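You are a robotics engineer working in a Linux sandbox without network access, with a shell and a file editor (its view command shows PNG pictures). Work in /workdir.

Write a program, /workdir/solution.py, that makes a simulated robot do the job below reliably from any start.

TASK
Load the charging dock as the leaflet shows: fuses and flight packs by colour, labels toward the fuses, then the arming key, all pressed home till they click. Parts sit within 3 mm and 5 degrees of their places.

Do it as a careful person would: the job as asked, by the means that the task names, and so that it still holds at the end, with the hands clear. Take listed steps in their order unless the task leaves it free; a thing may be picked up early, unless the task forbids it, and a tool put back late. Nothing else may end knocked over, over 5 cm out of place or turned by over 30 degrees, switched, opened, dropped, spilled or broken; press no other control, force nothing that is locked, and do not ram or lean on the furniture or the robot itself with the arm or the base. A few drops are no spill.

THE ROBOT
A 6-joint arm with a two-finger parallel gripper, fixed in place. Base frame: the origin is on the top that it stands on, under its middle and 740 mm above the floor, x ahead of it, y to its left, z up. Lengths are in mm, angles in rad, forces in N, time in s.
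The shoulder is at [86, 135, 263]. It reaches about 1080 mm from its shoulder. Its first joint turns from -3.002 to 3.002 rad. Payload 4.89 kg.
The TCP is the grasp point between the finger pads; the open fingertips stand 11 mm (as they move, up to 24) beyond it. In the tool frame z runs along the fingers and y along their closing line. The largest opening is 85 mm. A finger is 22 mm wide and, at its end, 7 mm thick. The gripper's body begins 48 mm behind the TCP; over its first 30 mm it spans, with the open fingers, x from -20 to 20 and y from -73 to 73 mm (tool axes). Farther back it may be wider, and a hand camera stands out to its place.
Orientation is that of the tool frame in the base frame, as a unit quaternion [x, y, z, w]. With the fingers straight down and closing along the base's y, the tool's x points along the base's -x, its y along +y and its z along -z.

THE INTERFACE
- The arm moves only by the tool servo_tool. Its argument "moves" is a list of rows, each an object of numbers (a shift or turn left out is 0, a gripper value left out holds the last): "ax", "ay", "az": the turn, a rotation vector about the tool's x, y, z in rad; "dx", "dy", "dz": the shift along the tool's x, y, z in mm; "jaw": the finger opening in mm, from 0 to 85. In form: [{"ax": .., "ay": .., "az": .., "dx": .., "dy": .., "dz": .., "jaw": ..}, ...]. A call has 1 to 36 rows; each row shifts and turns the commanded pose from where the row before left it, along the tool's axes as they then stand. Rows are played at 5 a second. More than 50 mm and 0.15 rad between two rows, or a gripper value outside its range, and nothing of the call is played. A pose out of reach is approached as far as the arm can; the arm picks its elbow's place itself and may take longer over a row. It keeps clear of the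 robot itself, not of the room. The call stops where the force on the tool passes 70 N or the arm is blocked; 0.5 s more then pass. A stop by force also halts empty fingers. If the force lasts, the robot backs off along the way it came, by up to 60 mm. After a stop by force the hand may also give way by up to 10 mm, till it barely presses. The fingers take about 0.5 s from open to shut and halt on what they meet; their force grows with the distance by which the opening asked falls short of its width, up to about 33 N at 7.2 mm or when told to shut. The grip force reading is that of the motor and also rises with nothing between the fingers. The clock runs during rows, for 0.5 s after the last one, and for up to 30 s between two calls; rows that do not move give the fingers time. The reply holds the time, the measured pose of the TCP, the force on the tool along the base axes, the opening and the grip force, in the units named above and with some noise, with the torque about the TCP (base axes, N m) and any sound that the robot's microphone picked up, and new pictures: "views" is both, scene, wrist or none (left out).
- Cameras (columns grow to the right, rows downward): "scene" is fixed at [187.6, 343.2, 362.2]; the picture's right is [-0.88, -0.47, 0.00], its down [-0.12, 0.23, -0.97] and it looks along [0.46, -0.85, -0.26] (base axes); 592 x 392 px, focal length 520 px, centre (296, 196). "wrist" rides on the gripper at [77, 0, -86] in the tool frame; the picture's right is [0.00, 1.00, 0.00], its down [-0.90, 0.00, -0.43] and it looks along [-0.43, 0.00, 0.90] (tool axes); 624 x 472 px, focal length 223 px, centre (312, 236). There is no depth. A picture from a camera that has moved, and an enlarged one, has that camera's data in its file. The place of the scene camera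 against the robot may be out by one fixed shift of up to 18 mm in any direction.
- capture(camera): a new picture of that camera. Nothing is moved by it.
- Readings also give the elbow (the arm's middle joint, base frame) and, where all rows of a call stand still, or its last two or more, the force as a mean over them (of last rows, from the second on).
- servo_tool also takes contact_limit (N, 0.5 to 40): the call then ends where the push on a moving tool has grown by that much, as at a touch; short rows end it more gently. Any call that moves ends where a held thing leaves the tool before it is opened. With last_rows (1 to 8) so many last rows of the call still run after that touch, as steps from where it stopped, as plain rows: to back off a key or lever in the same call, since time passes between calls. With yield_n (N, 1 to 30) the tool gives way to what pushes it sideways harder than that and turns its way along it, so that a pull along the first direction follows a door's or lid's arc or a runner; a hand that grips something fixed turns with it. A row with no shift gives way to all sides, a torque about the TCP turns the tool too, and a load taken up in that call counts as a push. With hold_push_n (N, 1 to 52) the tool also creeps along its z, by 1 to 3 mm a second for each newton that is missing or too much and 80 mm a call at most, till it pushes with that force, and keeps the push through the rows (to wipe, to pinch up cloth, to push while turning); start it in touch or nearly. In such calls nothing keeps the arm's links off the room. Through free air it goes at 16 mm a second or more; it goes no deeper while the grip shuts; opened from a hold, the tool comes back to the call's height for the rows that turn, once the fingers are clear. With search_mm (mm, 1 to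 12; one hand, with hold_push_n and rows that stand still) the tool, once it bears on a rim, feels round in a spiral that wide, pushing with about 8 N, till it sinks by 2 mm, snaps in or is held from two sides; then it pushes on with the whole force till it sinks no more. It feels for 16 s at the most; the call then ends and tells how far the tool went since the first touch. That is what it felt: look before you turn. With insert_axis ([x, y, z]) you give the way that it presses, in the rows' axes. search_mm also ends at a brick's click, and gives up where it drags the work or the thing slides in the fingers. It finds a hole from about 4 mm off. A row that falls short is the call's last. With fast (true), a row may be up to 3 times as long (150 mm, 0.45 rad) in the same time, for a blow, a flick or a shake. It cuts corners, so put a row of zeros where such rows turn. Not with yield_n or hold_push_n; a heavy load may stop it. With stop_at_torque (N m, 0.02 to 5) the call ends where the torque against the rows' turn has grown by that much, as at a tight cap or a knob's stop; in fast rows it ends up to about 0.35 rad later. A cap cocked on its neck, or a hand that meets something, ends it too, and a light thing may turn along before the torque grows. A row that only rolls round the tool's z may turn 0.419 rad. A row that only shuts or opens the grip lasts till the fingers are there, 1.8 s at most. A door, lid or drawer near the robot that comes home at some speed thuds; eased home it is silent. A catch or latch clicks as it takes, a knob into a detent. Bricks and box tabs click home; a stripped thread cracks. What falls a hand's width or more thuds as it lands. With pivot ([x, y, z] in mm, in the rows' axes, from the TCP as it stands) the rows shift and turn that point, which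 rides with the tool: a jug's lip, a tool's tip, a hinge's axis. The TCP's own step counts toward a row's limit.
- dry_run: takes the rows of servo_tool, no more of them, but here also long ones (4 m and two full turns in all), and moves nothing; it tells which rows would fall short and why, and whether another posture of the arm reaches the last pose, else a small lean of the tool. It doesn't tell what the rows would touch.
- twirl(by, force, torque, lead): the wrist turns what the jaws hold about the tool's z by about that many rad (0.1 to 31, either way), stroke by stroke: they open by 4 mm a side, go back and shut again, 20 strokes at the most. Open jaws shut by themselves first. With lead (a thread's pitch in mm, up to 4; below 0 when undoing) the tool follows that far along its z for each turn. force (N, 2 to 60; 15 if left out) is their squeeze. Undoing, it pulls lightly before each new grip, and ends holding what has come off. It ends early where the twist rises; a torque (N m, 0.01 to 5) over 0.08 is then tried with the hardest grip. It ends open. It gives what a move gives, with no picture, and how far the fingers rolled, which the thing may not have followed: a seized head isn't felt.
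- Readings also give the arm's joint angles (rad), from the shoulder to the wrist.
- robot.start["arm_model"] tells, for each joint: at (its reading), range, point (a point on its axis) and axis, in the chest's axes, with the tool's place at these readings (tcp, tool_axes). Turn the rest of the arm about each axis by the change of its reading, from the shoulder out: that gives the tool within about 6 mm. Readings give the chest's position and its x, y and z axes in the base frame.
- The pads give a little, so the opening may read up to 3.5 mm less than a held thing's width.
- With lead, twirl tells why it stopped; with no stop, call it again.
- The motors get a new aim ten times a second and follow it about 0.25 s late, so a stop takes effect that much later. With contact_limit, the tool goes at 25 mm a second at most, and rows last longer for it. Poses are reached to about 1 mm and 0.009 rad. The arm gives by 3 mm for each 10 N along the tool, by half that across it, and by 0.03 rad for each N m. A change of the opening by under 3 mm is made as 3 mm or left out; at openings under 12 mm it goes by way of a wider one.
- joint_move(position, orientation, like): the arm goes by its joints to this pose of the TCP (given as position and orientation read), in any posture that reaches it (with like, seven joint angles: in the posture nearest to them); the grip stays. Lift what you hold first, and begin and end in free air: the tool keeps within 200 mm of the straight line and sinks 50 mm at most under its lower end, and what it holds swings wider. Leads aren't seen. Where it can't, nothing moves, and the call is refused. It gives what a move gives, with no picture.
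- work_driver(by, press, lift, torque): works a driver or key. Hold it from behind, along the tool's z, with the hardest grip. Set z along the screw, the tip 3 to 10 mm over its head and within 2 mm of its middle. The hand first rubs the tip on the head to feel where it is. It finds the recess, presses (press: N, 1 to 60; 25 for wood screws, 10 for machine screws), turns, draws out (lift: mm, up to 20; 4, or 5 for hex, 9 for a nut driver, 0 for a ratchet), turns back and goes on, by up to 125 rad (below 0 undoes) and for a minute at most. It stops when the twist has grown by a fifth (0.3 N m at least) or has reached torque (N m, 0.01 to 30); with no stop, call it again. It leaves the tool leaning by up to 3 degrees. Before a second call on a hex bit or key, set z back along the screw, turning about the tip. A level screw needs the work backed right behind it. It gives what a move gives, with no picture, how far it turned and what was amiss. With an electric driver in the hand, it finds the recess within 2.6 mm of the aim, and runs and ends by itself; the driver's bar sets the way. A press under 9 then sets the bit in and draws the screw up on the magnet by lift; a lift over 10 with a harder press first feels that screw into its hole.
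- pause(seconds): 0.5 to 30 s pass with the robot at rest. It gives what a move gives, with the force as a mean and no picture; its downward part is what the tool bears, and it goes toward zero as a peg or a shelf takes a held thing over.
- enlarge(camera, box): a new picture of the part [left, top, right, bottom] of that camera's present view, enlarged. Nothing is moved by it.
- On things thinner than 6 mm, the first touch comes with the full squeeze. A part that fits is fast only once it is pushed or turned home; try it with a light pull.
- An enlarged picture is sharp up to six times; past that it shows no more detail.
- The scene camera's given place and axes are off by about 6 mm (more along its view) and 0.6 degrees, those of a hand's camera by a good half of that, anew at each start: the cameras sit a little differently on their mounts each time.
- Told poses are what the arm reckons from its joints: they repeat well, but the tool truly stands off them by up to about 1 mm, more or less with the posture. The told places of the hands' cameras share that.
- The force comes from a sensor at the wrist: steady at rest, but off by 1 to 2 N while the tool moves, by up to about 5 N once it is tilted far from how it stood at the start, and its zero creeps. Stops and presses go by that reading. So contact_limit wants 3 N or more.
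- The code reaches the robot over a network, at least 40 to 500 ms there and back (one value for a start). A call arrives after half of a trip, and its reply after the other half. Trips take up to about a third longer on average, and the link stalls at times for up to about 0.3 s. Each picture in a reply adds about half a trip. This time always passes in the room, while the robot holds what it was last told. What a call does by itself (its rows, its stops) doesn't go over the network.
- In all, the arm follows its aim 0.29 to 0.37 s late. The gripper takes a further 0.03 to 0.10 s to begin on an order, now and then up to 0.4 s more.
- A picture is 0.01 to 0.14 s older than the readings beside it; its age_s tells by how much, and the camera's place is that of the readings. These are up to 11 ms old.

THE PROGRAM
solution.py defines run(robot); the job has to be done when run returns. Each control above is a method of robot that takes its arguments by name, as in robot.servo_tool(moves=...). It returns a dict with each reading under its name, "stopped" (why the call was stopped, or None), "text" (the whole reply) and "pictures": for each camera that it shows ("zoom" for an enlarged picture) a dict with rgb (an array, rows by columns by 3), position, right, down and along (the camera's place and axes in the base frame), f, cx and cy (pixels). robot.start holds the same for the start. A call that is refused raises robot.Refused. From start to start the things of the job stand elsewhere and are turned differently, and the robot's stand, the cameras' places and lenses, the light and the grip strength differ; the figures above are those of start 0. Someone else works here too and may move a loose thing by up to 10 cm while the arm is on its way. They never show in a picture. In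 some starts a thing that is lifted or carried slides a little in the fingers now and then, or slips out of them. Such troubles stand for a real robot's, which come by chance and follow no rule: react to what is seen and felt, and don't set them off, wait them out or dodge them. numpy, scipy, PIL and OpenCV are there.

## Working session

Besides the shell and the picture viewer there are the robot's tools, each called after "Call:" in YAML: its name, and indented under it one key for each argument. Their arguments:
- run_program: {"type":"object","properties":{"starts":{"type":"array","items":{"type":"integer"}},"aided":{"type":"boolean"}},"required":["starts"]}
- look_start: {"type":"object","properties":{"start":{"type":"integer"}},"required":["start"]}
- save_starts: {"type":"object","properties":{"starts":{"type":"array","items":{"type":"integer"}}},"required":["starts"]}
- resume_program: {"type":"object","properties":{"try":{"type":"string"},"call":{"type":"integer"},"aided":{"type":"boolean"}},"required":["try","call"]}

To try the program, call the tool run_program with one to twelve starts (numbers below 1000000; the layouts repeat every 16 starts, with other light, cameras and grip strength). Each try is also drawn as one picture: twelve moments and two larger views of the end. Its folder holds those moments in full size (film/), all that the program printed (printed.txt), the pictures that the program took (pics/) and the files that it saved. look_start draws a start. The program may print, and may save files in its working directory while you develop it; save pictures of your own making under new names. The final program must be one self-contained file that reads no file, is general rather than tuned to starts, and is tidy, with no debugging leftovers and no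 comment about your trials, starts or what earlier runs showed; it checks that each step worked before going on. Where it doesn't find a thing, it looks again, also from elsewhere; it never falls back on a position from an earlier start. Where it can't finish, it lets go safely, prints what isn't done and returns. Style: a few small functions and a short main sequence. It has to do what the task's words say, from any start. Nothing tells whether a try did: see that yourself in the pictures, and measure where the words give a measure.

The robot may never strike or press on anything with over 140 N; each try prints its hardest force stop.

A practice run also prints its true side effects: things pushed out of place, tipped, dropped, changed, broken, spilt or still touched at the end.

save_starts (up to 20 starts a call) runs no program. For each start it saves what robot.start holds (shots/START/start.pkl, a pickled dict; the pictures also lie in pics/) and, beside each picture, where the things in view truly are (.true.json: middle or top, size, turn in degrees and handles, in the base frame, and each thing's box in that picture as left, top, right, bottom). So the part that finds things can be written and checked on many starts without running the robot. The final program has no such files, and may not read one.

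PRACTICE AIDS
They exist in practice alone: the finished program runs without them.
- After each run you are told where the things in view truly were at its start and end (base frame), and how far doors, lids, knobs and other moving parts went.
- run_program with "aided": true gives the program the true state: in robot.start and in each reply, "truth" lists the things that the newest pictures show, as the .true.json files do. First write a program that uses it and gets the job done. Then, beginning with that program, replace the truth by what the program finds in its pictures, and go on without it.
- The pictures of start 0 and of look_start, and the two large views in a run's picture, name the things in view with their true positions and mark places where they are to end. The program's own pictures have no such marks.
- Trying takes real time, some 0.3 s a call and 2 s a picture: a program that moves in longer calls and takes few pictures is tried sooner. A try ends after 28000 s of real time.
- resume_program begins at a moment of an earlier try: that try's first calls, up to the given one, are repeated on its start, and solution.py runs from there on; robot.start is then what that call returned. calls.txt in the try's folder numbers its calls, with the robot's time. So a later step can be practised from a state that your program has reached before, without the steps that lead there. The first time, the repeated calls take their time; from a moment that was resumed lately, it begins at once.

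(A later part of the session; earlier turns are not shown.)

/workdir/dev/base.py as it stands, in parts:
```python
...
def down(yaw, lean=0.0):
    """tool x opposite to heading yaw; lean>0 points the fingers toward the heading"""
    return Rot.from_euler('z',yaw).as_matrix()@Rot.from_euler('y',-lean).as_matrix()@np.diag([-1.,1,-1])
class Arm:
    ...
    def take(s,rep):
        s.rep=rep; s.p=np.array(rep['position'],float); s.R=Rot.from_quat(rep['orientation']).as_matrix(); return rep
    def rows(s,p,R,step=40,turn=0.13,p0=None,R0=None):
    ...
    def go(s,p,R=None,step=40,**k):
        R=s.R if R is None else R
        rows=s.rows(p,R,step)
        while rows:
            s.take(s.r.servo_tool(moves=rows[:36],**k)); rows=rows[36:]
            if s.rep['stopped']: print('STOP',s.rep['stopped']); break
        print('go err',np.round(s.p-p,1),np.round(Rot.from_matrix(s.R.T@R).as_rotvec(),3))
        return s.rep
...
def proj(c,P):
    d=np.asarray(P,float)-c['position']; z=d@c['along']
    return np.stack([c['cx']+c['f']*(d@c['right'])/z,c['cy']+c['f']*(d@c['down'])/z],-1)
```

Call:
run_program:
  starts: [2]
  aided: true

```text
start 2: the program ran to its end; ended at 11 s after 15 calls; force stops 0; side effects: none; picture: runs/003_start2/film.png
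truly, at the start (base frame, mm): charging dock middle [682.0, -218.0, 22.0], turned -172.0 degrees; blue fuse middle [595.0, -106.0, 3.0], turned -98.0 degrees; blue flight pack middle [936.0, -230.0, 29.0], turned -168.0 degrees; red fuse middle [624.0, -8.0, 11.0], turned -81.0 degrees; red flight pack middle [734.0, -103.0, 29.0], turned 41.0 degrees; yellow fuse middle [542.0, 56.0, 10.0], turned 167.0 degrees; yellow flight pack middle [893.0, 7.0, 29.0], turned 157.0 degrees; red fuse middle [543.0, -99.0, 3.0], turned 154.0 degrees; red flight pack middle [812.0, 30.0, 29.0], turned -136.0 degrees; blue fuse middle [672.0, 81.0, 3.0], turned -16.0 degrees; blue flight pack middle [704.0, 35.0, 29.0], turned 6.0 degrees; yellow fuse middle [691.0, -105.0, 3.0], turned 98.0 degrees; yellow flight pack middle [739.0, -18.0, 29.0], turned 126.0 degrees; arming key middle [518.0, -158.0, 21.0], turned -18.0 degrees; folded teal t-shirt middle [383.0, -85.0, 31.0], turned -179.0 degrees; folded teal t-shirt middle [376.0, -89.0, 10.0], turned 179.0 degrees
truly, at the end (base frame, mm): charging dock middle [682.0, -218.0, 22.0], turned -172.0 degrees; blue fuse middle [595.0, -106.0, 3.0], turned -98.0 degrees; blue flight pack middle [936.0, -230.0, 29.0], turned -168.0 degrees; red fuse middle [624.0, -8.0, 11.0], turned -81.0 degrees; red flight pack middle [734.0, -103.0, 29.0], turned 41.0 degrees; yellow fuse middle [542.0, 56.0, 10.0], turned 167.0 degrees; yellow flight pack middle [893.0, 7.0, 29.0], turned 157.0 degrees; red fuse middle [543.0, -99.0, 3.0], turned 154.0 degrees; red flight pack middle [812.0, 30.0, 29.0], turned -136.0 degrees; blue fuse middle [672.0, 81.0, 3.0], turned -16.0 degrees; blue flight pack middle [704.0, 35.0, 29.0], turned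 6.0 degrees; yellow fuse middle [691.0, -105.0, 3.0], turned 98.0 degrees; yellow flight pack middle [739.0, -18.0, 29.0], turned 126.0 degrees; arming key middle [518.0, -158.0, 21.0], turned -18.0 degrees; folded teal t-shirt middle [383.0, -85.0, 31.0], turned -179.0 degrees; folded teal t-shirt middle [376.0, -89.0, 10.0], turned 179.0 degrees
 -124.2,  235.3]), 'right': array([ 1.0e+00,  7.0e-04, -2.4e-03]), 'down': array([ 0.0017, -0.9045,  0.4266]), 'along': array([-0.0019, -0.4266, -0.9045]), 'f': 891.8, 'cx': -26.8, 'cy': 224.4, 'age_s': 0.047} (472, 624, 3)
go err [0.  0.4 0.9] [ 0.    -0.006 -0.006]
[{'name': 'charging dock', 'centre': [682.0, -218.0, 22.0], 'size': [260.0, 124.0, 44.0], 'yaw': -172.0, 'tilt': 0, 'foot_top_z': [0.0, 44.0]}, {'name': 'blue fuse', 'centre': [595.0, -106.0, 3.0], 'size': [19.0, 5.0, 19.0], 'yaw': -98.0, 'tilt': 90, 'foot_top_z': [0.0, 5.0]}, {'name': 'blue flight pack', 'centre': [936.0, -230.0, 29.0], 'size': [19.0, 30.0, 58.0], 'yaw': -168.0, 'tilt': 0, 'foot_top_z': [0.0, 58.0]}, {'name': 'red fuse', 'centre': [624.0, -8.0, 11.0], 'size': [19.0, 5.0, 19.0], 'yaw': -81.0, 'tilt': 90, 'foot_top_z': [8.0, 13.0]}, {'name': 'red flight pack', 'centre': [734.0, -103.0, 29.0], 'size': [15.0, 30.0, 58.0], 'yaw': 41.0, 'tilt': 0, 'foot_top_z': [0.0, 58.0]}, {'name': 'yellow fuse', 'centre': [542.0, 56.0, 10.0], 'size': [19.0, 5.0, 19.0], 'yaw': 167.0, 'tilt': 180, 'foot_top_z': [0.0, 19.0]}, {'name': 'yellow flight pack', 'centre': [893.0, 7.0, 29.0], 'size': [23.0, 30.0, 58.0], 'yaw': 157.0, 'tilt': 0, 'foot_top_z': [0.0, 58.0]}, {'name': 'red fuse', 'centre': [543.0, -99.0, 3.0], 'size': [19.0, 5.0, 19.0], 'yaw': 154.0, 'tilt': 90, 'foot_top_z': [0.0, 5.0]}, {'name': 'red flight pack', 'centre': [812.0, 30.0, 29.0], 'size': [15.0, 30.0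, 58.0], 'yaw': -136.0, 'tilt': 0, 'foot_top_z': [0.0, 58.0]}, {'name': 'blue fuse', 'centre': [672.0, 81.0, 3.0], 'size': [19.0, 5.0, 19.0], 'yaw': -16.0, 'tilt': 90, 'foot_top_z': [0.0, 5.0]}, {'name': 'blue flight pack', 'centre': [704.0, 35.0, 29.0], 'size': [19.0, 30.0, 58.0], 'yaw': 6.0, 'tilt': 0, 'foot_top_z': [0.0, 58.0]}, {'name': 'yellow fuse', 'centre': [691.0, -105.0, 3.0], 'size': [19.0, 5.0, 19.0], 'yaw': 98.0, 'tilt': 90, 'foot_top_z': [0.0, 5.0]}, {'name': 'yellow flight pack', 'centre': [739.0, -18.0, 29.0], 'size': [23.0, 30.0, 58.0], 'yaw': 126.0, 'tilt': 0, 'foot_top_z': [0.0, 58.0]}, {'name': 'arming key', 'centre': [518.0, -158.0, 21.0], 'size': [10.0, 21.0, 42.0], 'yaw': -18.0, 'tilt': 0, 'foot_top_z': [0.0, 42.0]}, {'name': 'folded teal t-shirt', 'centre': [383.0, -85.0, 31.0], 'size': [189.0, 229.0, 21.0], 'yaw': -179.0, 'tilt': 0, 'foot_top_z': [18.0, 43.0]}, {'name': 'folded teal t-shirt', 'centre': [376.0, -89.0, 10.0], 'size': [189.0, 229.0, 21.0], 'yaw': 179.0, 'tilt': 0, 'foot_top_z': [-2.0, 22.0]}]
```

```bash
cd /workdir; ls runs/003_start2 runs/003_start2/pics; head -c 2500 runs/003_start2/printed.txt; cat runs/003_start2/calls.txt | cut -c1-200
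```

```text
runs/003_start2:
calls.txt
film
film.png
pics
printed.txt
solution.py

runs/003_start2/pics:
000_scene.json
000_scene.png
000_wrist.json
000_wrist.png
001_zoom.json
001_zoom.png
003_wrist.json
003_wrist.png
004_zoom.json
004_zoom.png
007_wrist.json
007_wrist.png
008_zoom.json
008_zoom.png
009_zoom.json
009_zoom.png
010_zoom.json
010_zoom.png
012_wrist.json
012_wrist.png
013_zoom.json
013_zoom.png
014_zoom.json
014_zoom.png
015_zoom.json
015_zoom.png
016_zoom.json
016_zoom.png
16
1.57 times; it has an f, cx and cy of its own
{'position': array([1426.5,  293.4,  520.9]), 'right': array([-0.3741,  0.9274,  0.    ]), 'down': array([ 0.3868,  0.156 , -0.9089]), 'along': array([-0.8429, -0.34  , -0.4171]), 'f': 844.4, 'cx': 464.1, 'cy': 213.2, 'age_s': 0.099} (392, 592, 3)
go err [0.5 0.5 0.5] [ 0.002  0.    -0.002]
taken
go err [-1.  -0.3 -0.6] [-0.     0.003  0.003]
4.00 times; it has an f, cx and cy of its own
{'position': array([ 681.2, -123.4,  234.8]), 'right': array([1.e+00, 8.e-04, 6.e-04]), 'down': array([ 5.000e-04, -9.008e-01,  4.343e-01]), 'along': array([ 9.000e-04, -4.343e-01, -9.008e-01]), 'f': 891.8, 'cx': 644.0, 'cy': 224.4, 'age_s': 0.048} (472, 624, 3)
4.00 times; it has an f, cx and cy of its own
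{'position': array([ 681.5, -124.2,  235.2]), 'right': array([ 1.0e+00,  6.0e-04, -2.2e-03]), 'down': array([ 0.0015, -0.9041,  0.4275]), 'along': array([-0.0018, -0.4275, -0.9041]), 'f': 891.8, 'cx': 308.4, 'cy': 224.4, 'age_s': 0.047} (472, 624, 3)
4.00 times; it has an f, cx and cy of its own
{'position': array([ 681.6, -124.2,  235.3]), 'right': array([ 1.0e+00,  7.0e-04, -2.4e-03]), 'down': array([ 0.0017, -0.9045,  0.4266]), 'along': array([-0.0019, -0.4266, -0.9045]), 'f': 891.8, 'cx': -26.8, 'cy': 224.4, 'age_s': 0.047} (472, 624, 3)
go err [0.  0.4 0.9] [ 0.    -0.006 -0.006]
[{'name': 'charging dock', 'centre': [682.0, -218.0, 22.0], 'size': [260.0, 124.0, 44.0], 'yaw': -172.0, 'tilt': 0, 'foot_top_z': [0.0, 44.0]}, {'name': 'blue fuse', 'centre': [595.0, -106.0, 3.0], 'size': [19.0, 5.0, 19.0], 'yaw': -98.0, 'tilt': 90, 'foot_top_z': [0.0, 5.0]}, {'name': 'blue flight pack', 'centre': [936.0, -230.0, 29.0], 'size': [19.0, 30.0, 58.0], 'yaw': -168.0, 'tilt': 0, 'foot_top_z': [0.0, 58.0]}, {'name': 'red fuse', 'centre': [624.0, -8.0, 11.0], 'size': [19.0, 5.0, 19.0], 'yaw': -81.0, 'tilt': 90, 'foot_top_z': [8.0, 13.0]}, {'name': 'red flight pack', 'centre': [734.0, -103.0, 29.0], 'size': [15.0, 30.0, 58.0], 'yaw': 41.0, 'tilt': 0, 'foot_top_z': [0.0, 58.0]}, {'name': 'yellow fuse', 'centre': [542.0, 56.0, 10.0], 'size': [19.0, 5.0, 19.0], 'yaw': 167.0, 'tilt': 180, 'foot_top_z': [0.0, 19.0]}, {'name': 'yellow flight pack', 'centre': [893.0, 7.0, 29.0], 'size': [23.0, 30.0, 58.0], 'yaw': 157.0, 'tilt': 0, 'foot_top_z': [0.0, 58.0]}, {'name': 'red fuse', 'centre': [543.0, -99.0, 3.0], 'size': [19.0, 5.0, 19.0], 'yaw': 154.0, 'tilt': 90, 'foot_top_z': [0.0, 5.0]}, {'name': 'red flight pack', 'centre': [812.0, 30.0, 1 0.1 s enlarge
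2 3.5 s servo_tool
3 3.6 s capture
4 3.8 s enlarge
5 5.8 s servo_tool
6 5.9 s capture
7 6.1 s enlarge
8 6.3 s enlarge
9 6.5 s enlarge
10 9.9 s servo_tool
11 10.0 s capture
12 10.2 s enlarge
13 10.4 s enlarge
14 10.7 s enlarge
15 10.9 s enlarge
```

View /workdir/runs/003_start2/pics/004_zoom.png

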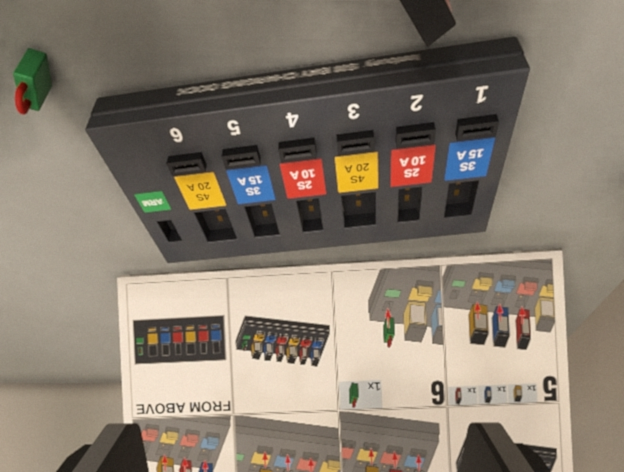

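```bash
cd /workdir; cat > dev/tile.py <<'EOF'
import sys,cv2,numpy as np,os
out=sys.argv[1]; n=int(sys.argv[2]); sc=float(sys.argv[3]); fs=sys.argv[4:]
ims=[]
for f in fs:
    im=cv2.imread(f); im=cv2.resize(im,(int(624*sc),int(472*sc)),interpolation=cv2.INTER_AREA if sc<1 else cv2.INTER_CUBIC)
    cv2.putText(im,os.path.basename(f)[:-4],(3,14),0,0.5,(255,0,255),1); ims.append(im)
while len(ims)%n: ims.append(np.zeros_like(ims[0]))
cv2.imwrite(out,np.vstack([np.hstack(ims[i:i+n]) for i in range(0,len(ims),n)]))
EOF
P=runs/003_start2/pics; python3 dev/tile.py v/a.png 3 1 $P/010_zoom.png $P/009_zoom.png $P/008_zoom.png $P/007_wrist.png $P/012_wrist.png $P/013_zoom.png $P/014_zoom.png $P/015_zoom.png $P/016_zoom.png
```

```text
(no output)
```

View /workdir/v/a.png

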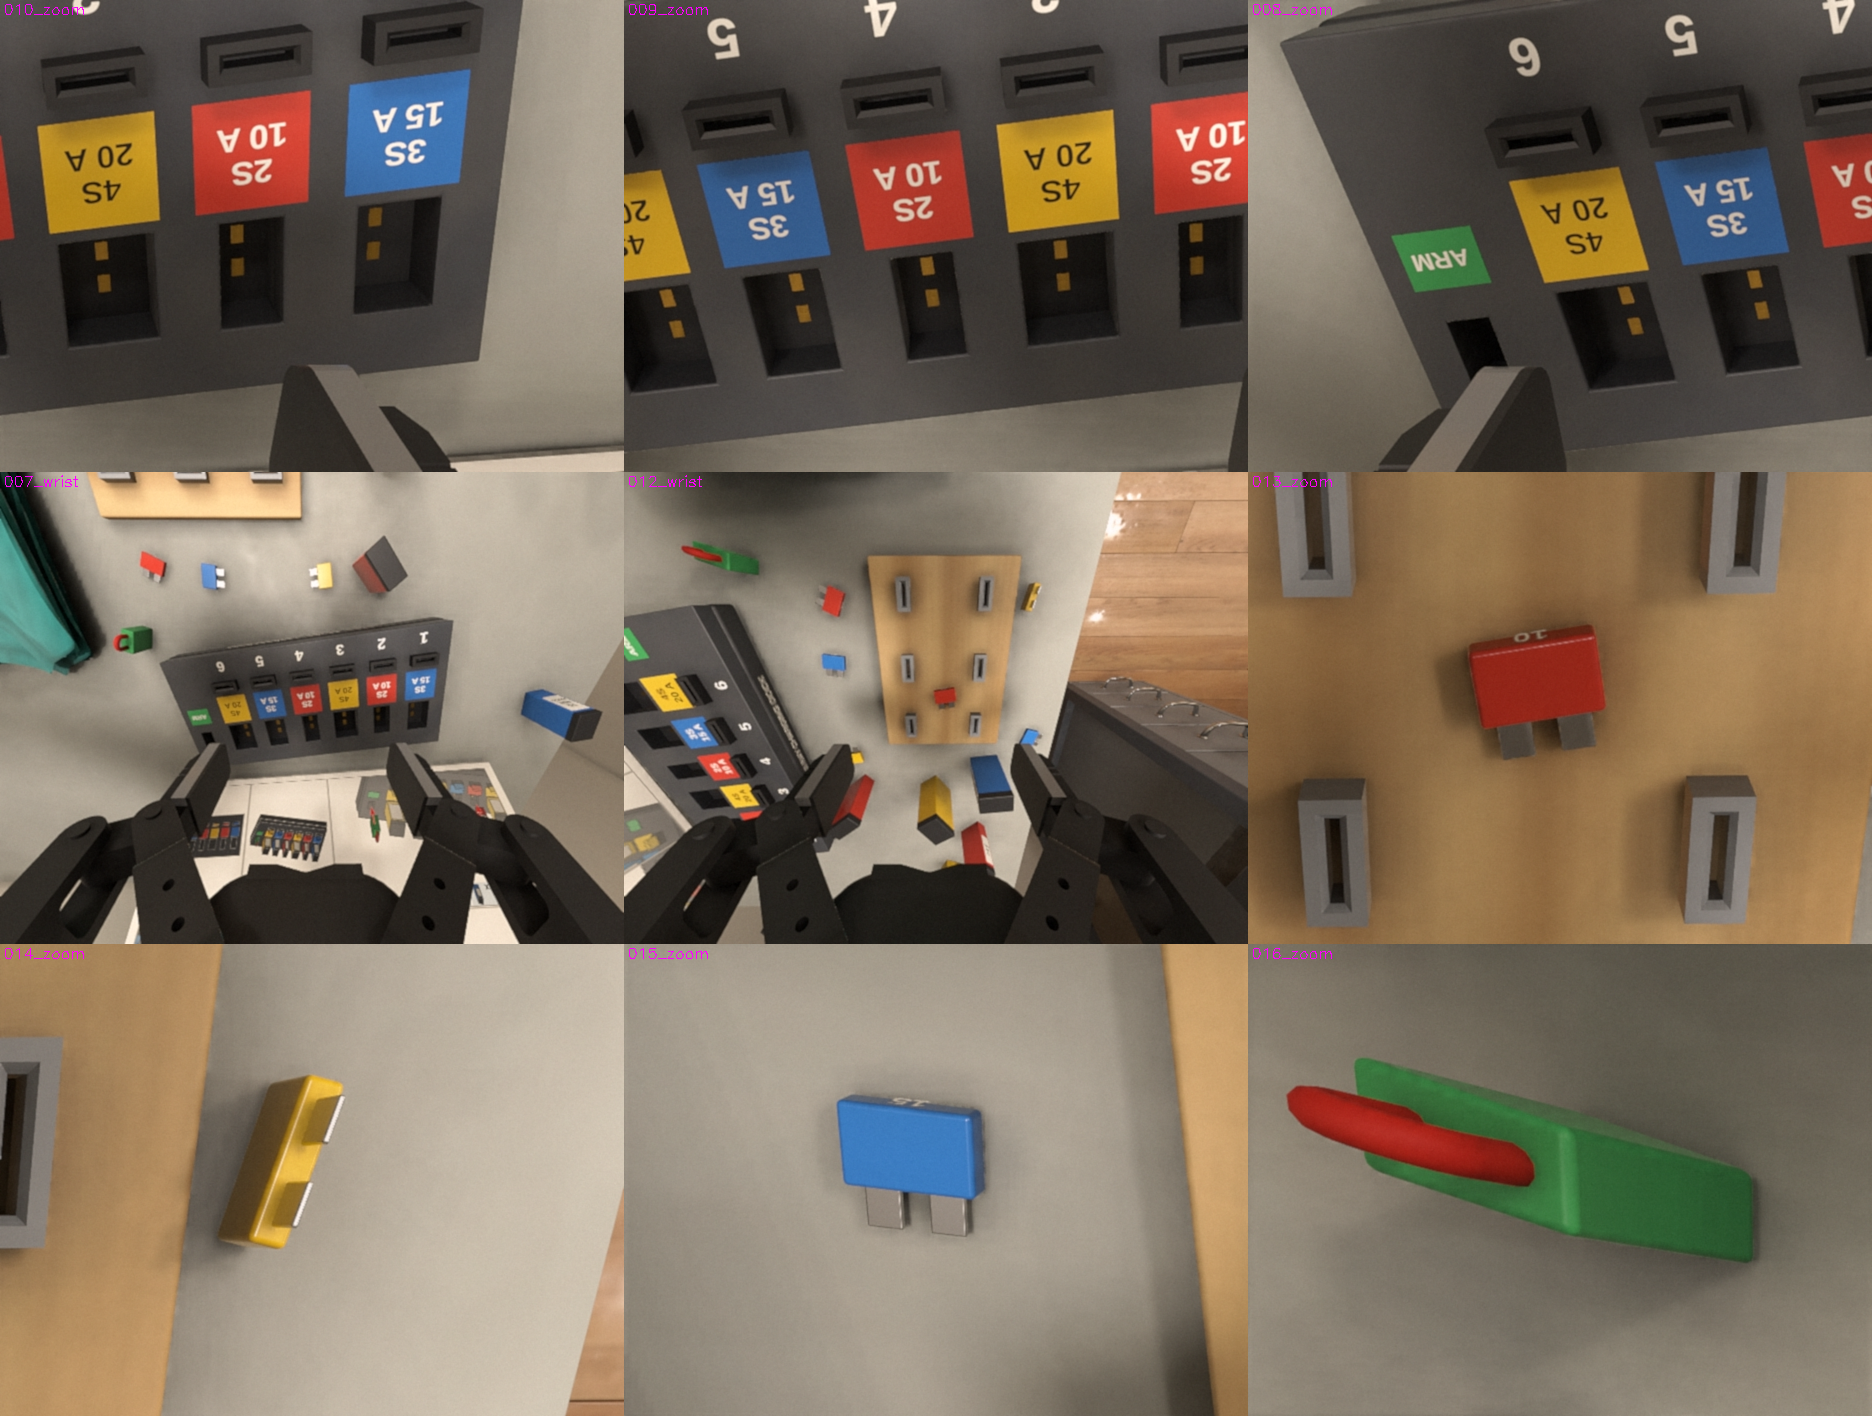

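```bash
cd /workdir; cat > dev/e1.py <<'EOF'
def run(robot):
    a=Arm(robot)
    for y in (40,100,160):
        for x in (335,410,485):
            robot.enlarge(camera='scene',box=[x-5,y,x+95,y+66])
    for P in ([1100,-187,0],[1030,-187,0],[990,-187,0],[960,-187,0]):
        for lean in (0,0.3,0.6,0.8):
            r=robot.dry_run(moves=a.rows(P,down(0,lean),step=2000,turn=5)); print(P,lean,r['text'])
EOF
cat dev/base.py dev/e1.py > solution.py
```

```text
(no output)
```

Call:
run_program:
  starts: [14]

```text
start 14: the program ran to its end; ended at 11 s after 25 calls; force stops 0; side effects: none; picture: runs/004_start14/film.png
truly, at the start (base frame, mm): charging dock middle [986.0, -175.0, -38.0], turned -88.0 degrees; blue fuse middle [813.0, -283.0, -49.0], turned 0.0 degrees; blue flight pack middle [886.0, -185.0, -31.0], turned 140.0 degrees; red fuse middle [748.0, -205.0, -57.0], turned -120.0 degrees; red flight pack middle [827.0, -164.0, -31.0], turned -49.0 degrees; yellow fuse middle [713.0, -438.0, -57.0], turned -63.0 degrees; yellow flight pack middle [886.0, 27.0, -31.0], turned 143.0 degrees; red fuse middle [796.0, -344.0, -49.0], turned -80.0 degrees; red flight pack middle [799.0, -33.0, -31.0], turned -48.0 degrees; blue fuse middle [780.0, -305.0, -41.0], turned -90.0 degrees; blue flight pack middle [844.0, -83.0, -31.0], turned -24.0 degrees; yellow fuse middle [881.0, -292.0, -57.0], turned -7.0 degrees; yellow flight pack middle [968.0, -3.0, -31.0], turned -19.0 degrees; arming key middle [925.0, -375.0, -39.0], turned 84.0 degrees; spare clockwise propeller middle [274.0, 248.0, 7.0], turned -2.0 degrees; spare clockwise propeller middle [270.0, 292.0, 7.0], turned 4.0 degrees
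truly, at the end (base frame, mm): charging dock middle [986.0, -175.0, -38.0], turned -88.0 degrees; blue fuse middle [813.0, -283.0, -49.0], turned 0.0 degrees; blue flight pack middle [886.0, -185.0, -31.0], turned 140.0 degrees; red fuse middle [748.0, -205.0, -57.0], turned -120.0 degrees; red flight pack middle [827.0, -164.0, -31.0], turned -49.0 degrees; yellow fuse middle [713.0, -438.0, -57.0], turned -63.0 degrees; yellow flight pack middle [886.0, 27.0, -31.0], turned 143.0 degrees; red fuse middle [796.0, -344.0, -49.0], turned -80.0 degrees; red flight pack middle [799.0, -33.0, -31.0], turned -48.0 degrees; blue fuse middle [780.0, -305.0, -41.0], turned -90.0 degrees; blue flight pack middle [844.0, -83.0, -31.0], turned -24.0 degrees; yellow fuse middle [881.0, -292.0, -57.0], turned -7.0 degrees; yellow flight pack middle [968.0, -3.0, -31.0], turned -19.0 degrees; arming key middle [925.0, -375.0, -39.0], turned 84.0 degrees; spare clockwise propeller middle [274.0, 248.0, 7.0], turned -2.0 degrees; spare clockwise propeller middle [270.0, 292.0, 7.0], turned 4.0 degrees
[1100, -187, 0] 0 would fall short: row 1 (row 1: joint 3 at its end (1 is at the shoulder); short by 150.0 mm and 0.0 rad; no clear posture reaches the last pose from here)
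[1100, -187, 0] 0.3 would fall short: row 1 (row 1: joint 3 at its end (1 is at the shoulder); short by 80.0 mm and 0.035 rad; no clear posture reaches the last pose from here)
[1100, -187, 0] 0.6 would fall short: row 1 (row 1: joint 3 at its end (1 is at the shoulder); short by 23.0 mm and 0.017 rad; no clear posture reaches the last pose from here)
[1100, -187, 0] 0.8 would fall short: row 1 (row 1: joint 3 at its end (1 is at the shoulder); short by 4.0 mm and 0.0 rad; no clear posture reaches the last pose from here)
[1030, -187, 0] 0 would fall short: row 1 (row 1: joint 3 at its end (1 is at the shoulder); short by 72.0 mm and 0.0 rad; no clear posture reaches the last pose from here)
[1030, -187, 0] 0.3 every row is in reach
[1030, -187, 0] 0.6 every row is in reach
[1030, -187, 0] 0.8 every row is in reach
[990, -187, 0] 0 would fall short: row 1 (row 1: joint 3 at its end (1 is at the shoulder); short by 25.0 mm and 0.0 rad; no clear posture reaches the last pose from here; it does with the tool turned by [0.0, -0.524, 0.0] rad about the base axes)
[990, -187, 0] 0.3 every row is in reach
[990, -187, 0] 0.6 every row is in reach
[990, -187, 0] 0.8 every row is in reach
[960, -187, 0] 0 every row is in reach
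[960, -187, 0] 0.3 every row is in reach
[960, -187, 0] 0.6 every row is in reach
[960, -187, 0] 0.8 every row is in reach
```

```bash
cd /workdir; P=runs/004_start14/pics; python3 dev/tile.py v/a.png 3 0.9 $P/*_zoom.png
```

```text
(no output)
```

View /workdir/v/a.png

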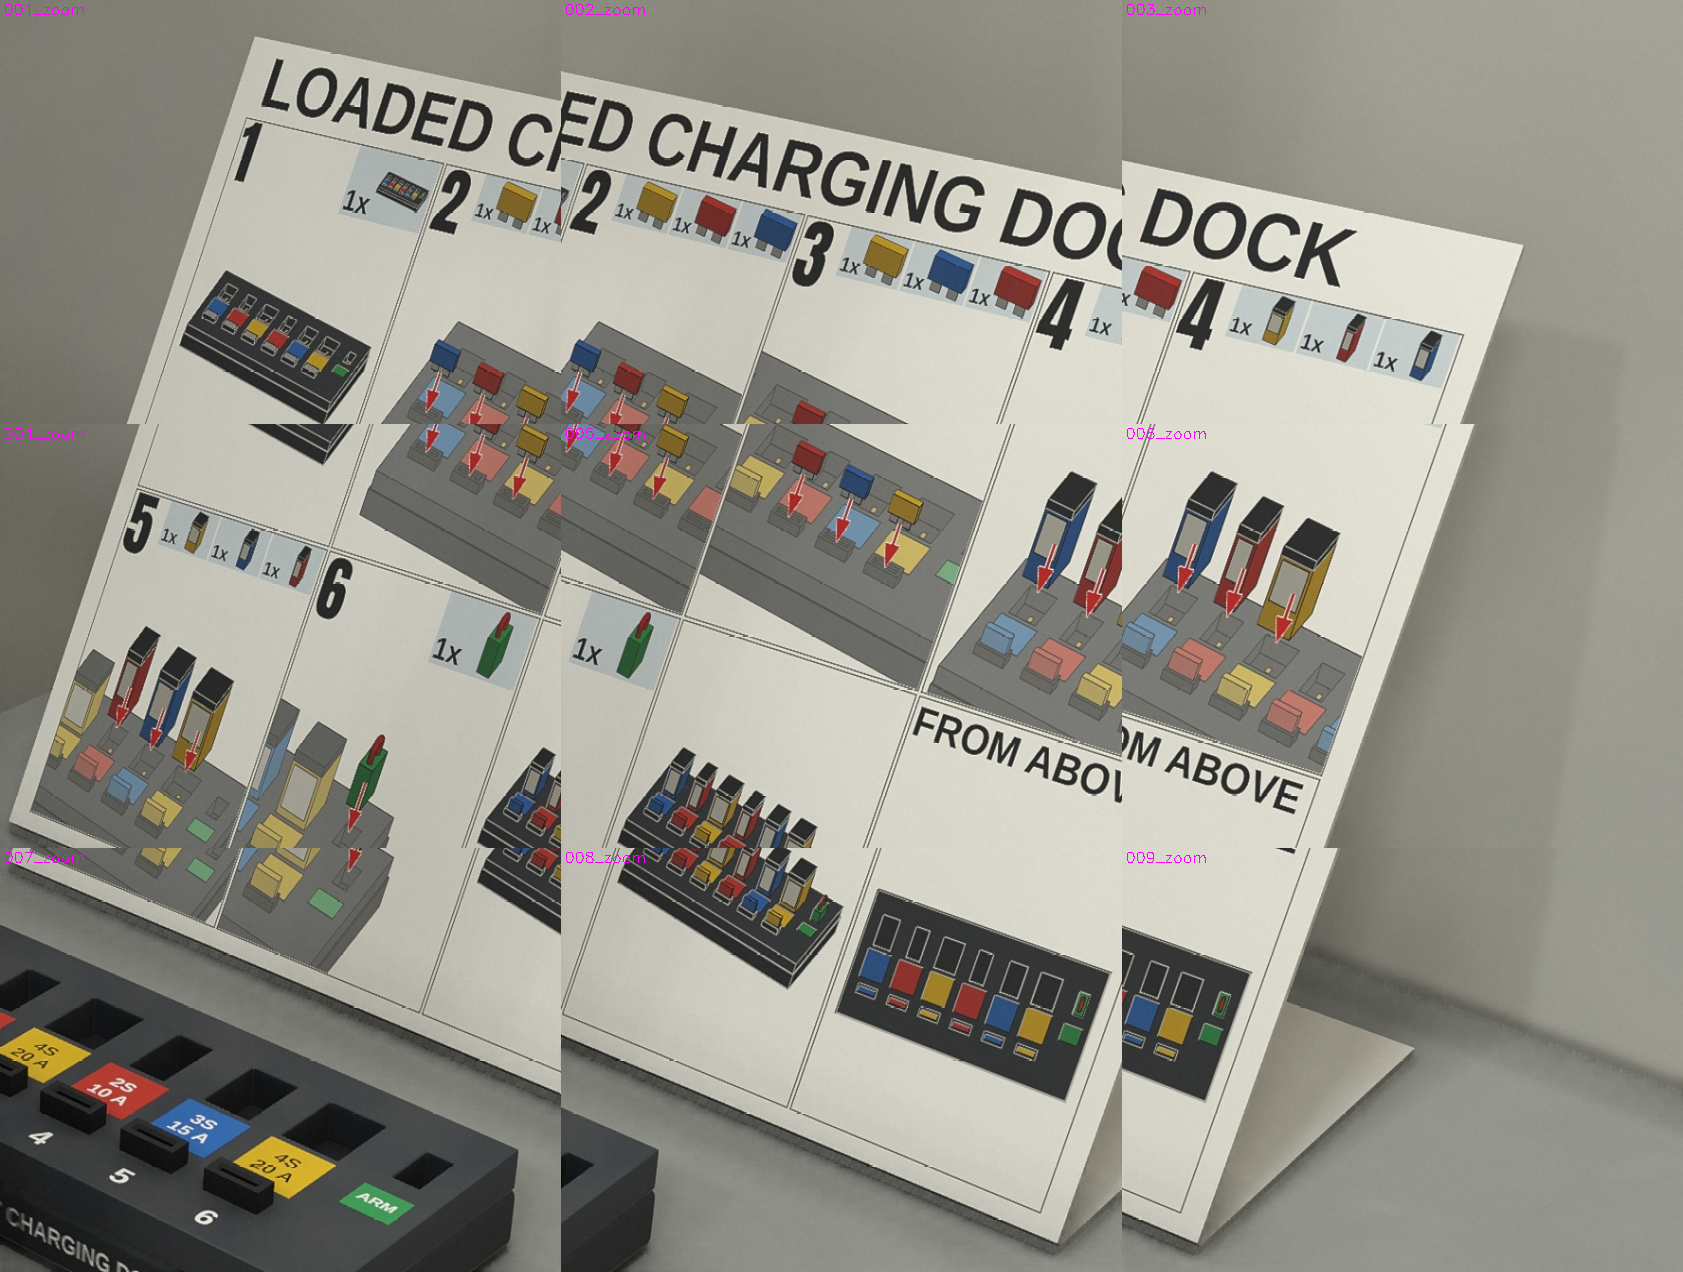

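```bash
cd /workdir; cat > dev/e1.py <<'EOF'
def run(robot):
    a=Arm(robot)
    c=robot.start['pictures']['scene']
    P=np.array([660,-420,190.])
    v=P-c['position']; h=np.arctan2(v[1],v[0])
    out=[]
    for yaw,jaw in ((h-np.pi/2,85),(h,85),(h,30),(h,19),(h,0),(h-np.pi/2,0)):
        a.go(P,down(yaw)); a.jaw(jaw); a.take(robot.pause(seconds=1))
        print(a.rep['text'])
        u=proj(c,P+[0,0,70]); r=robot.enlarge(camera='scene',box=[u[0]-225,0,u[0]+225,298])
        u=proj(c,P+[0,0,20]); r2=robot.enlarge(camera='scene',box=[u[0]-110,u[1]-73,u[0]+110,u[1]+73])
        r3=robot.enlarge(camera='wrist',box=[156,200,468,436])
        out.append((a.p,a.R,a.rep['width'],r['pictures']['zoom'],r2['pictures']['zoom'],r3['pictures']['zoom']))
    pickle.dump(out,open('hand.pkl','wb'))
EOF
sed -i 's/\[660,-420,190.\]/[660,-420,130.]/' dev/e1.py
cat dev/base.py dev/e1.py > solution.py
```

```text
(no output)
```

Call:
run_program:
  starts: [9]

```text
start 9: the program ran to its end; ended at 40 s after 36 calls; force stops 0; side effects: none; picture: runs/005_start9/film.png
truly, at the start (base frame, mm): charging dock middle [1000.0, -130.0, -38.0], turned 93.0 degrees; blue fuse middle [814.0, -261.0, -49.0], turned -50.0 degrees; blue flight pack middle [811.0, 5.0, -31.0], turned 84.0 degrees; red fuse middle [734.0, -188.0, -57.0], turned -102.0 degrees; red flight pack middle [837.0, -180.0, -31.0], turned -138.0 degrees; yellow fuse middle [798.0, -381.0, -49.0], turned 8.0 degrees; yellow flight pack middle [774.0, 56.0, -31.0], turned 92.0 degrees; red fuse middle [840.0, -360.0, -41.0], turned -90.0 degrees; red flight pack middle [747.0, -128.0, -31.0], turned 13.0 degrees; blue fuse middle [757.0, -295.0, -49.0], turned 175.0 degrees; blue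 flight pack middle [830.0, -51.0, -31.0], turned -68.0 degrees; yellow fuse middle [840.0, -250.0, -41.0], turned -90.0 degrees; yellow flight pack middle [860.0, -115.0, -31.0], turned 59.0 degrees; arming key middle [987.0, -298.0, -39.0], turned -28.0 degrees; duster middle [239.0, 20.0, 4.0], its own corners [[164.0, -74.0, 1.0], [333.0, -63.0, 1.0], [320.0, 116.0, 1.0], [157.0, 103.0, 1.0]], 95% lying open
truly, at the end (base frame, mm): charging dock middle [1000.0, -130.0, -38.0], turned 93.0 degrees; blue fuse middle [814.0, -261.0, -49.0], turned -50.0 degrees; blue flight pack middle [811.0, 5.0, -31.0], turned 84.0 degrees; red fuse middle [734.0, -188.0, -57.0], turned -102.0 degrees; red flight pack middle [837.0, -180.0, -31.0], turned -138.0 degrees; yellow fuse middle [798.0, -381.0, -49.0], turned 8.0 degrees; yellow flight pack middle [774.0, 56.0, -31.0], turned 92.0 degrees; red fuse middle [840.0, -360.0, -41.0], turned -90.0 degrees; red flight pack middle [747.0, -128.0, -31.0], turned 13.0 degrees; blue fuse middle [757.0, -295.0, -49.0], turned 175.0 degrees; blue flight pack middle [830.0, -51.0, -31.0], turned -68.0 degrees; yellow fuse middle [840.0, -250.0, -41.0], turned -90.0 degrees; yellow flight pack middle [860.0, -115.0, -31.0], turned 59.0 degrees; arming key middle [987.0, -298.0, -39.0], turned -28.0 degrees; folded teal t-shirt middle [885.0, -517.0, -29.0], turned -89.0 degrees; folded teal t-shirt middle [889.0, -524.0, -50.0], turned -91.0 degrees
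 0.2, -0.28]
torque: [-0.01, 0.04, -0.01]
width: 85.3
grip_force: 0.1
joint angles: [-0.794, 0.738, 0.0, 1.384, 2.124, 1.569, -0.18]
elbow: [264.9, -199.0, 577.0]
chest position: [-0.1, -0.0, 263.0]
chest axes: [[1.0, 0.0, 0.0], [0.0, 1.0, 0.0], [0.0, 0.0, 1.0]]
go err [ 0.2 -0.1 -0.2] [ 0.003  0.004 -0.006]
clock: 13.1
position: [660.3, -420.1, 129.9]
orientation: [-0.456, 0.89, 0.002, 0.001]
contact_force: [0.0, 0.1, -0.5]
mean force: [0.03, 0.28, -0.4]
torque: [-0.01, 0.02, 0.0]
width: 85.3
grip_force: 0.1
joint angles: [-0.796, 0.74, 0.0, 1.379, 2.117, 1.569, -1.742]
elbow: [266.2, -200.1, 577.0]
chest position: [-0.1, -0.0, 263.0]
chest axes: [[1.0, 0.0, 0.0], [0.0, 1.0, 0.0], [0.0, 0.0, 1.0]]
go err [ 0.3  0.  -0.1] [ 0.001 -0.006  0.002]
clock: 19.0
position: [659.9, -419.6, 129.8]
orientation: [-0.459, 0.888, 0.0, -0.003]
contact_force: [0.1, 0.4, -0.5]
mean force: [0.24, 0.29, -0.27]
torque: [-0.1, 0.0, 0.0]
width: 29.5
grip_force: 0.0
joint angles: [-0.792, 0.738, 0.0, 1.382, 2.121, 1.578, -1.747]
elbow: [266.1, -199.0, 576.9]
chest position: [-0.1, -0.0, 263.0]
chest axes: [[1.0, 0.0, 0.0], [0.0, 1.0, 0.0], [0.0, 0.0, 1.0]]
go err [ 0.6 -0.2  0.8] [-0.006  0.003  0.002]
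clock: 24.7
position: [660.5, -420.3, 130.7]
orientation: [-0.459, 0.888, -0.002, 0.003]
contact_force: [0.2, 0.3, -0.2]
mean force: [0.34, 0.32, -0.27]
torque: [-0.07, 0.05, -0.01]
width: 18.7
grip_force: 0.1
joint angles: [-0.796, 0.737, 0.0, 1.388, 2.128, 1.566, -1.751]
elbow: [264.9, -199.0, 577.8]
chest position: [-0.1, -0.0, 263.0]
chest axes: [[1.0, 0.0, 0.0], [0.0, 1.0, 0.0], [0.0, 0.0, 1.0]]
go err [-0.2  0.4 -0.5] [ 0.003 -0.005  0.003]
clock: 30.4
position: [659.8, -419.6, 129.6]
orientation: [-0.46, 0.888, 0.0, -0.003]
contact_force: [-0.2, 0.4, -0.3]
mean force: [0.17, 0.24, -0.49]
torque: [-0.11, 0.0, 0.01]
width: 0.0
grip_force: 25.7
joint angles: [-0.792, 0.738, 0.0, 1.384, 2.121, 1.576, -1.747]
elbow: [266.0, -199.0, 577.1]
chest position: [-0.1, -0.0, 263.0]
chest axes: [[1.0, 0.0, 0.0], [0.0, 1.0, 0.0], [0.0, 0.0, 1.0]]
go err [-0.3  0.2 -0.5] [ 0.005  0.003 -0.006]
clock: 38.3
position: [659.8, -419.8, 129.6]
orientation: [0.307, 0.952, 0.002, 0.001]
contact_force: [0.3, 0.4, -0.3]
mean force: [0.44, 0.26, -0.31]
torque: [-0.06, 0.07, -0.01]
width: 0.0
grip_force: 26.0
joint angles: [-0.796, 0.737, 0.0, 1.386, 2.124, 1.567, -0.173]
elbow: [264.8, -198.9, 577.9]
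chest position: [-0.1, -0.0, 263.0]
chest axes: [[1.0, 0.0, 0.0], [0.0, 1.0, 0.0], [0.0, 0.0, 1.0]]
```

```bash
cd /workdir; cat > dev/h1.py <<'EOF'
import sys; sys.path.insert(0,'dev')
from base import *
out=pickle.load(open('runs/005_start9/hand.pkl','rb'))
def grid(c,p,R,ax,step,rng,zr):
    im=cv2.resize(c['rgb'][:,:,::-1],None,fx=1.5,fy=1.5,interpolation=cv2.INTER_CUBIC)
    im=(255*(im/255.)**0.6).astype(np.uint8)
    e=R[:,ax]; z=R[:,2]
    for a in range(-rng,rng+1,step):
        u=proj(c,[p+e*a+z*zr[0],p+e*a+z*zr[1]])*1.5
        cv2.line(im,tuple(u[0].astype(int)),tuple(u[1].astype(int)),(0,255,0) if a else (0,0,255),1)
        cv2.putText(im,str(a),tuple(u[1].astype(int)+[-8,10]),0,0.35,(255,0,0),1)
    for b in range(zr[0],zr[1]+1,step):
        u=proj(c,[p+e*rng+z*b,p-e*rng+z*b])*1.5
        cv2.line(im,tuple(u[0].astype(int)),tuple(u[1].astype(int)),(0,255,0) if b else (0,0,255),1)
        cv2.putText(im,str(b),tuple(u[1].astype(int)),0,0.35,(255,0,0),1)
    return im
ims=[grid(out[0][3],*out[0][:2],0,20,140,(-200,40)),grid(out[1][3],*out[1][:2],1,20,140,(-200,40)),
grid(out[3][4],*out[3][:2],1,10,70,(-70,30)),grid(out[5][4],*out[5][:2],0,10,70,(-70,30))]
cv2.imwrite('v/a.png',np.vstack([np.hstack(ims[:2]),np.hstack(ims[2:])]))
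EOF
python3 dev/h1.py
```

```text
(no output)
```

View /workdir/v/a.png

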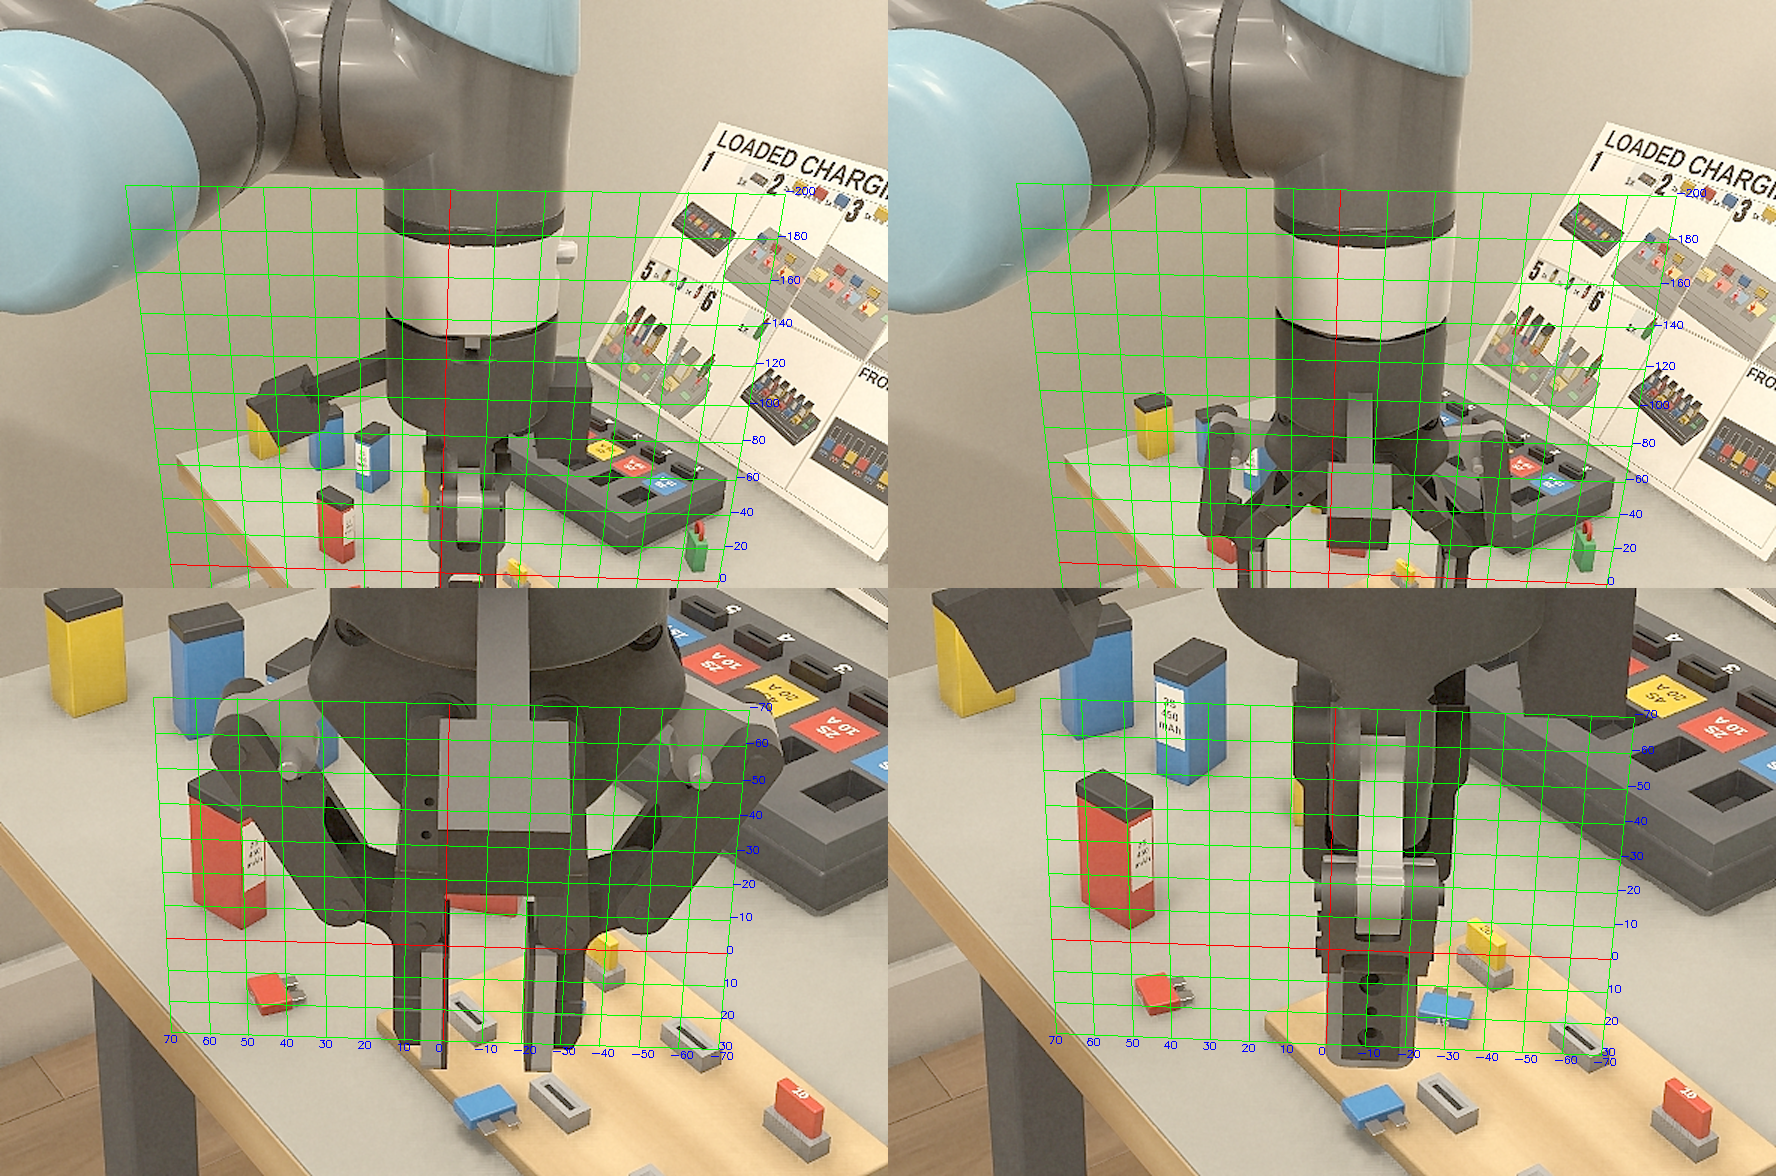

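```bash
cd /workdir; cat > dev/e1.py <<'EOF'
def run(robot):
    a=Arm(robot)
    a.go([620,-100,150],down(0))
    pc=np.array([620,-100,150.]); Rc=down(0)
    p0=a.p.copy(); R0=a.R.copy()
    def show(t): print(t,np.round(a.p-p0,2),np.round(Rot.from_matrix(a.R@R0.T).as_rotvec()*1000,1),a.rep['joint angles'],a.rep['clock'])
    for i in range(3): a.take(robot.servo_tool(moves=[{}])); show('zero')
    a.take(robot.pause(seconds=1)); show('pause')
    for i in range(4): a.take(robot.servo_tool(moves=[dict(dy=0.3)])); show('dy.3')
    for i in range(4): a.take(robot.servo_tool(moves=[dict(dy=-0.3)])); show('dy-.3')
    for i in range(3): a.take(robot.servo_tool(moves=[dict(dz=0.5),{},{}])); show('dz.5')
    for i in range(3): a.take(robot.servo_tool(moves=[dict(dz=-0.5),{},{}])); show('dz-.5')
    for i in range(2): 
        a.take(robot.servo_tool(moves=[dict(dz=20)])); show('dz20')
        a.take(robot.pause(seconds=1)); show('pause')
        a.take(robot.servo_tool(moves=[dict(dz=-20)])); show('dz-20')
        a.take(robot.pause(seconds=1)); show('pause')
    for i in range(2): 
        a.take(robot.servo_tool(moves=[dict(dx=20),{},{}])); show('dx20')
        a.take(robot.servo_tool(moves=[dict(dx=-20),{},{}])); show('dx-20')
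    dock=np.array([682,-218,44.]); out=[]
    for yaw,lean,off,h in ((-90,0,-40,110),(-90,0,20,60),(0,0,0,100),(-45,0,0,70),(-135,0,0,110),(-90,0.5,0,90),(-180,0,0,80),(0,0,-80,60),(-180,0,-80,50)):
        y=np.radians(yaw); hd=np.array([np.cos(y),np.sin(y),0])
        P=dock+hd*(40+off)+[0,0,h]
        if lean: P=dock+hd*-20+[0,0,h]
        a.go(P,down(y,lean)); a.take(robot.pause(seconds=0.6))
        c=robot.capture(camera='wrist')['pictures']['wrist']; out.append((a.p,a.R,c))
        u=proj(c,dock); w=260
        c=robot.enlarge(camera='wrist',box=[max(0,u[0]-w/2),max(0,u[1]-w*.378),u[0]+w/2,u[1]+w*.378])['pictures']['zoom']; out.append((a.p,a.R,c))
    pickle.dump(out,open('dock.pkl','wb'))
EOF
cat dev/base.py dev/e1.py > solution.py
```

```text
(no output)
```

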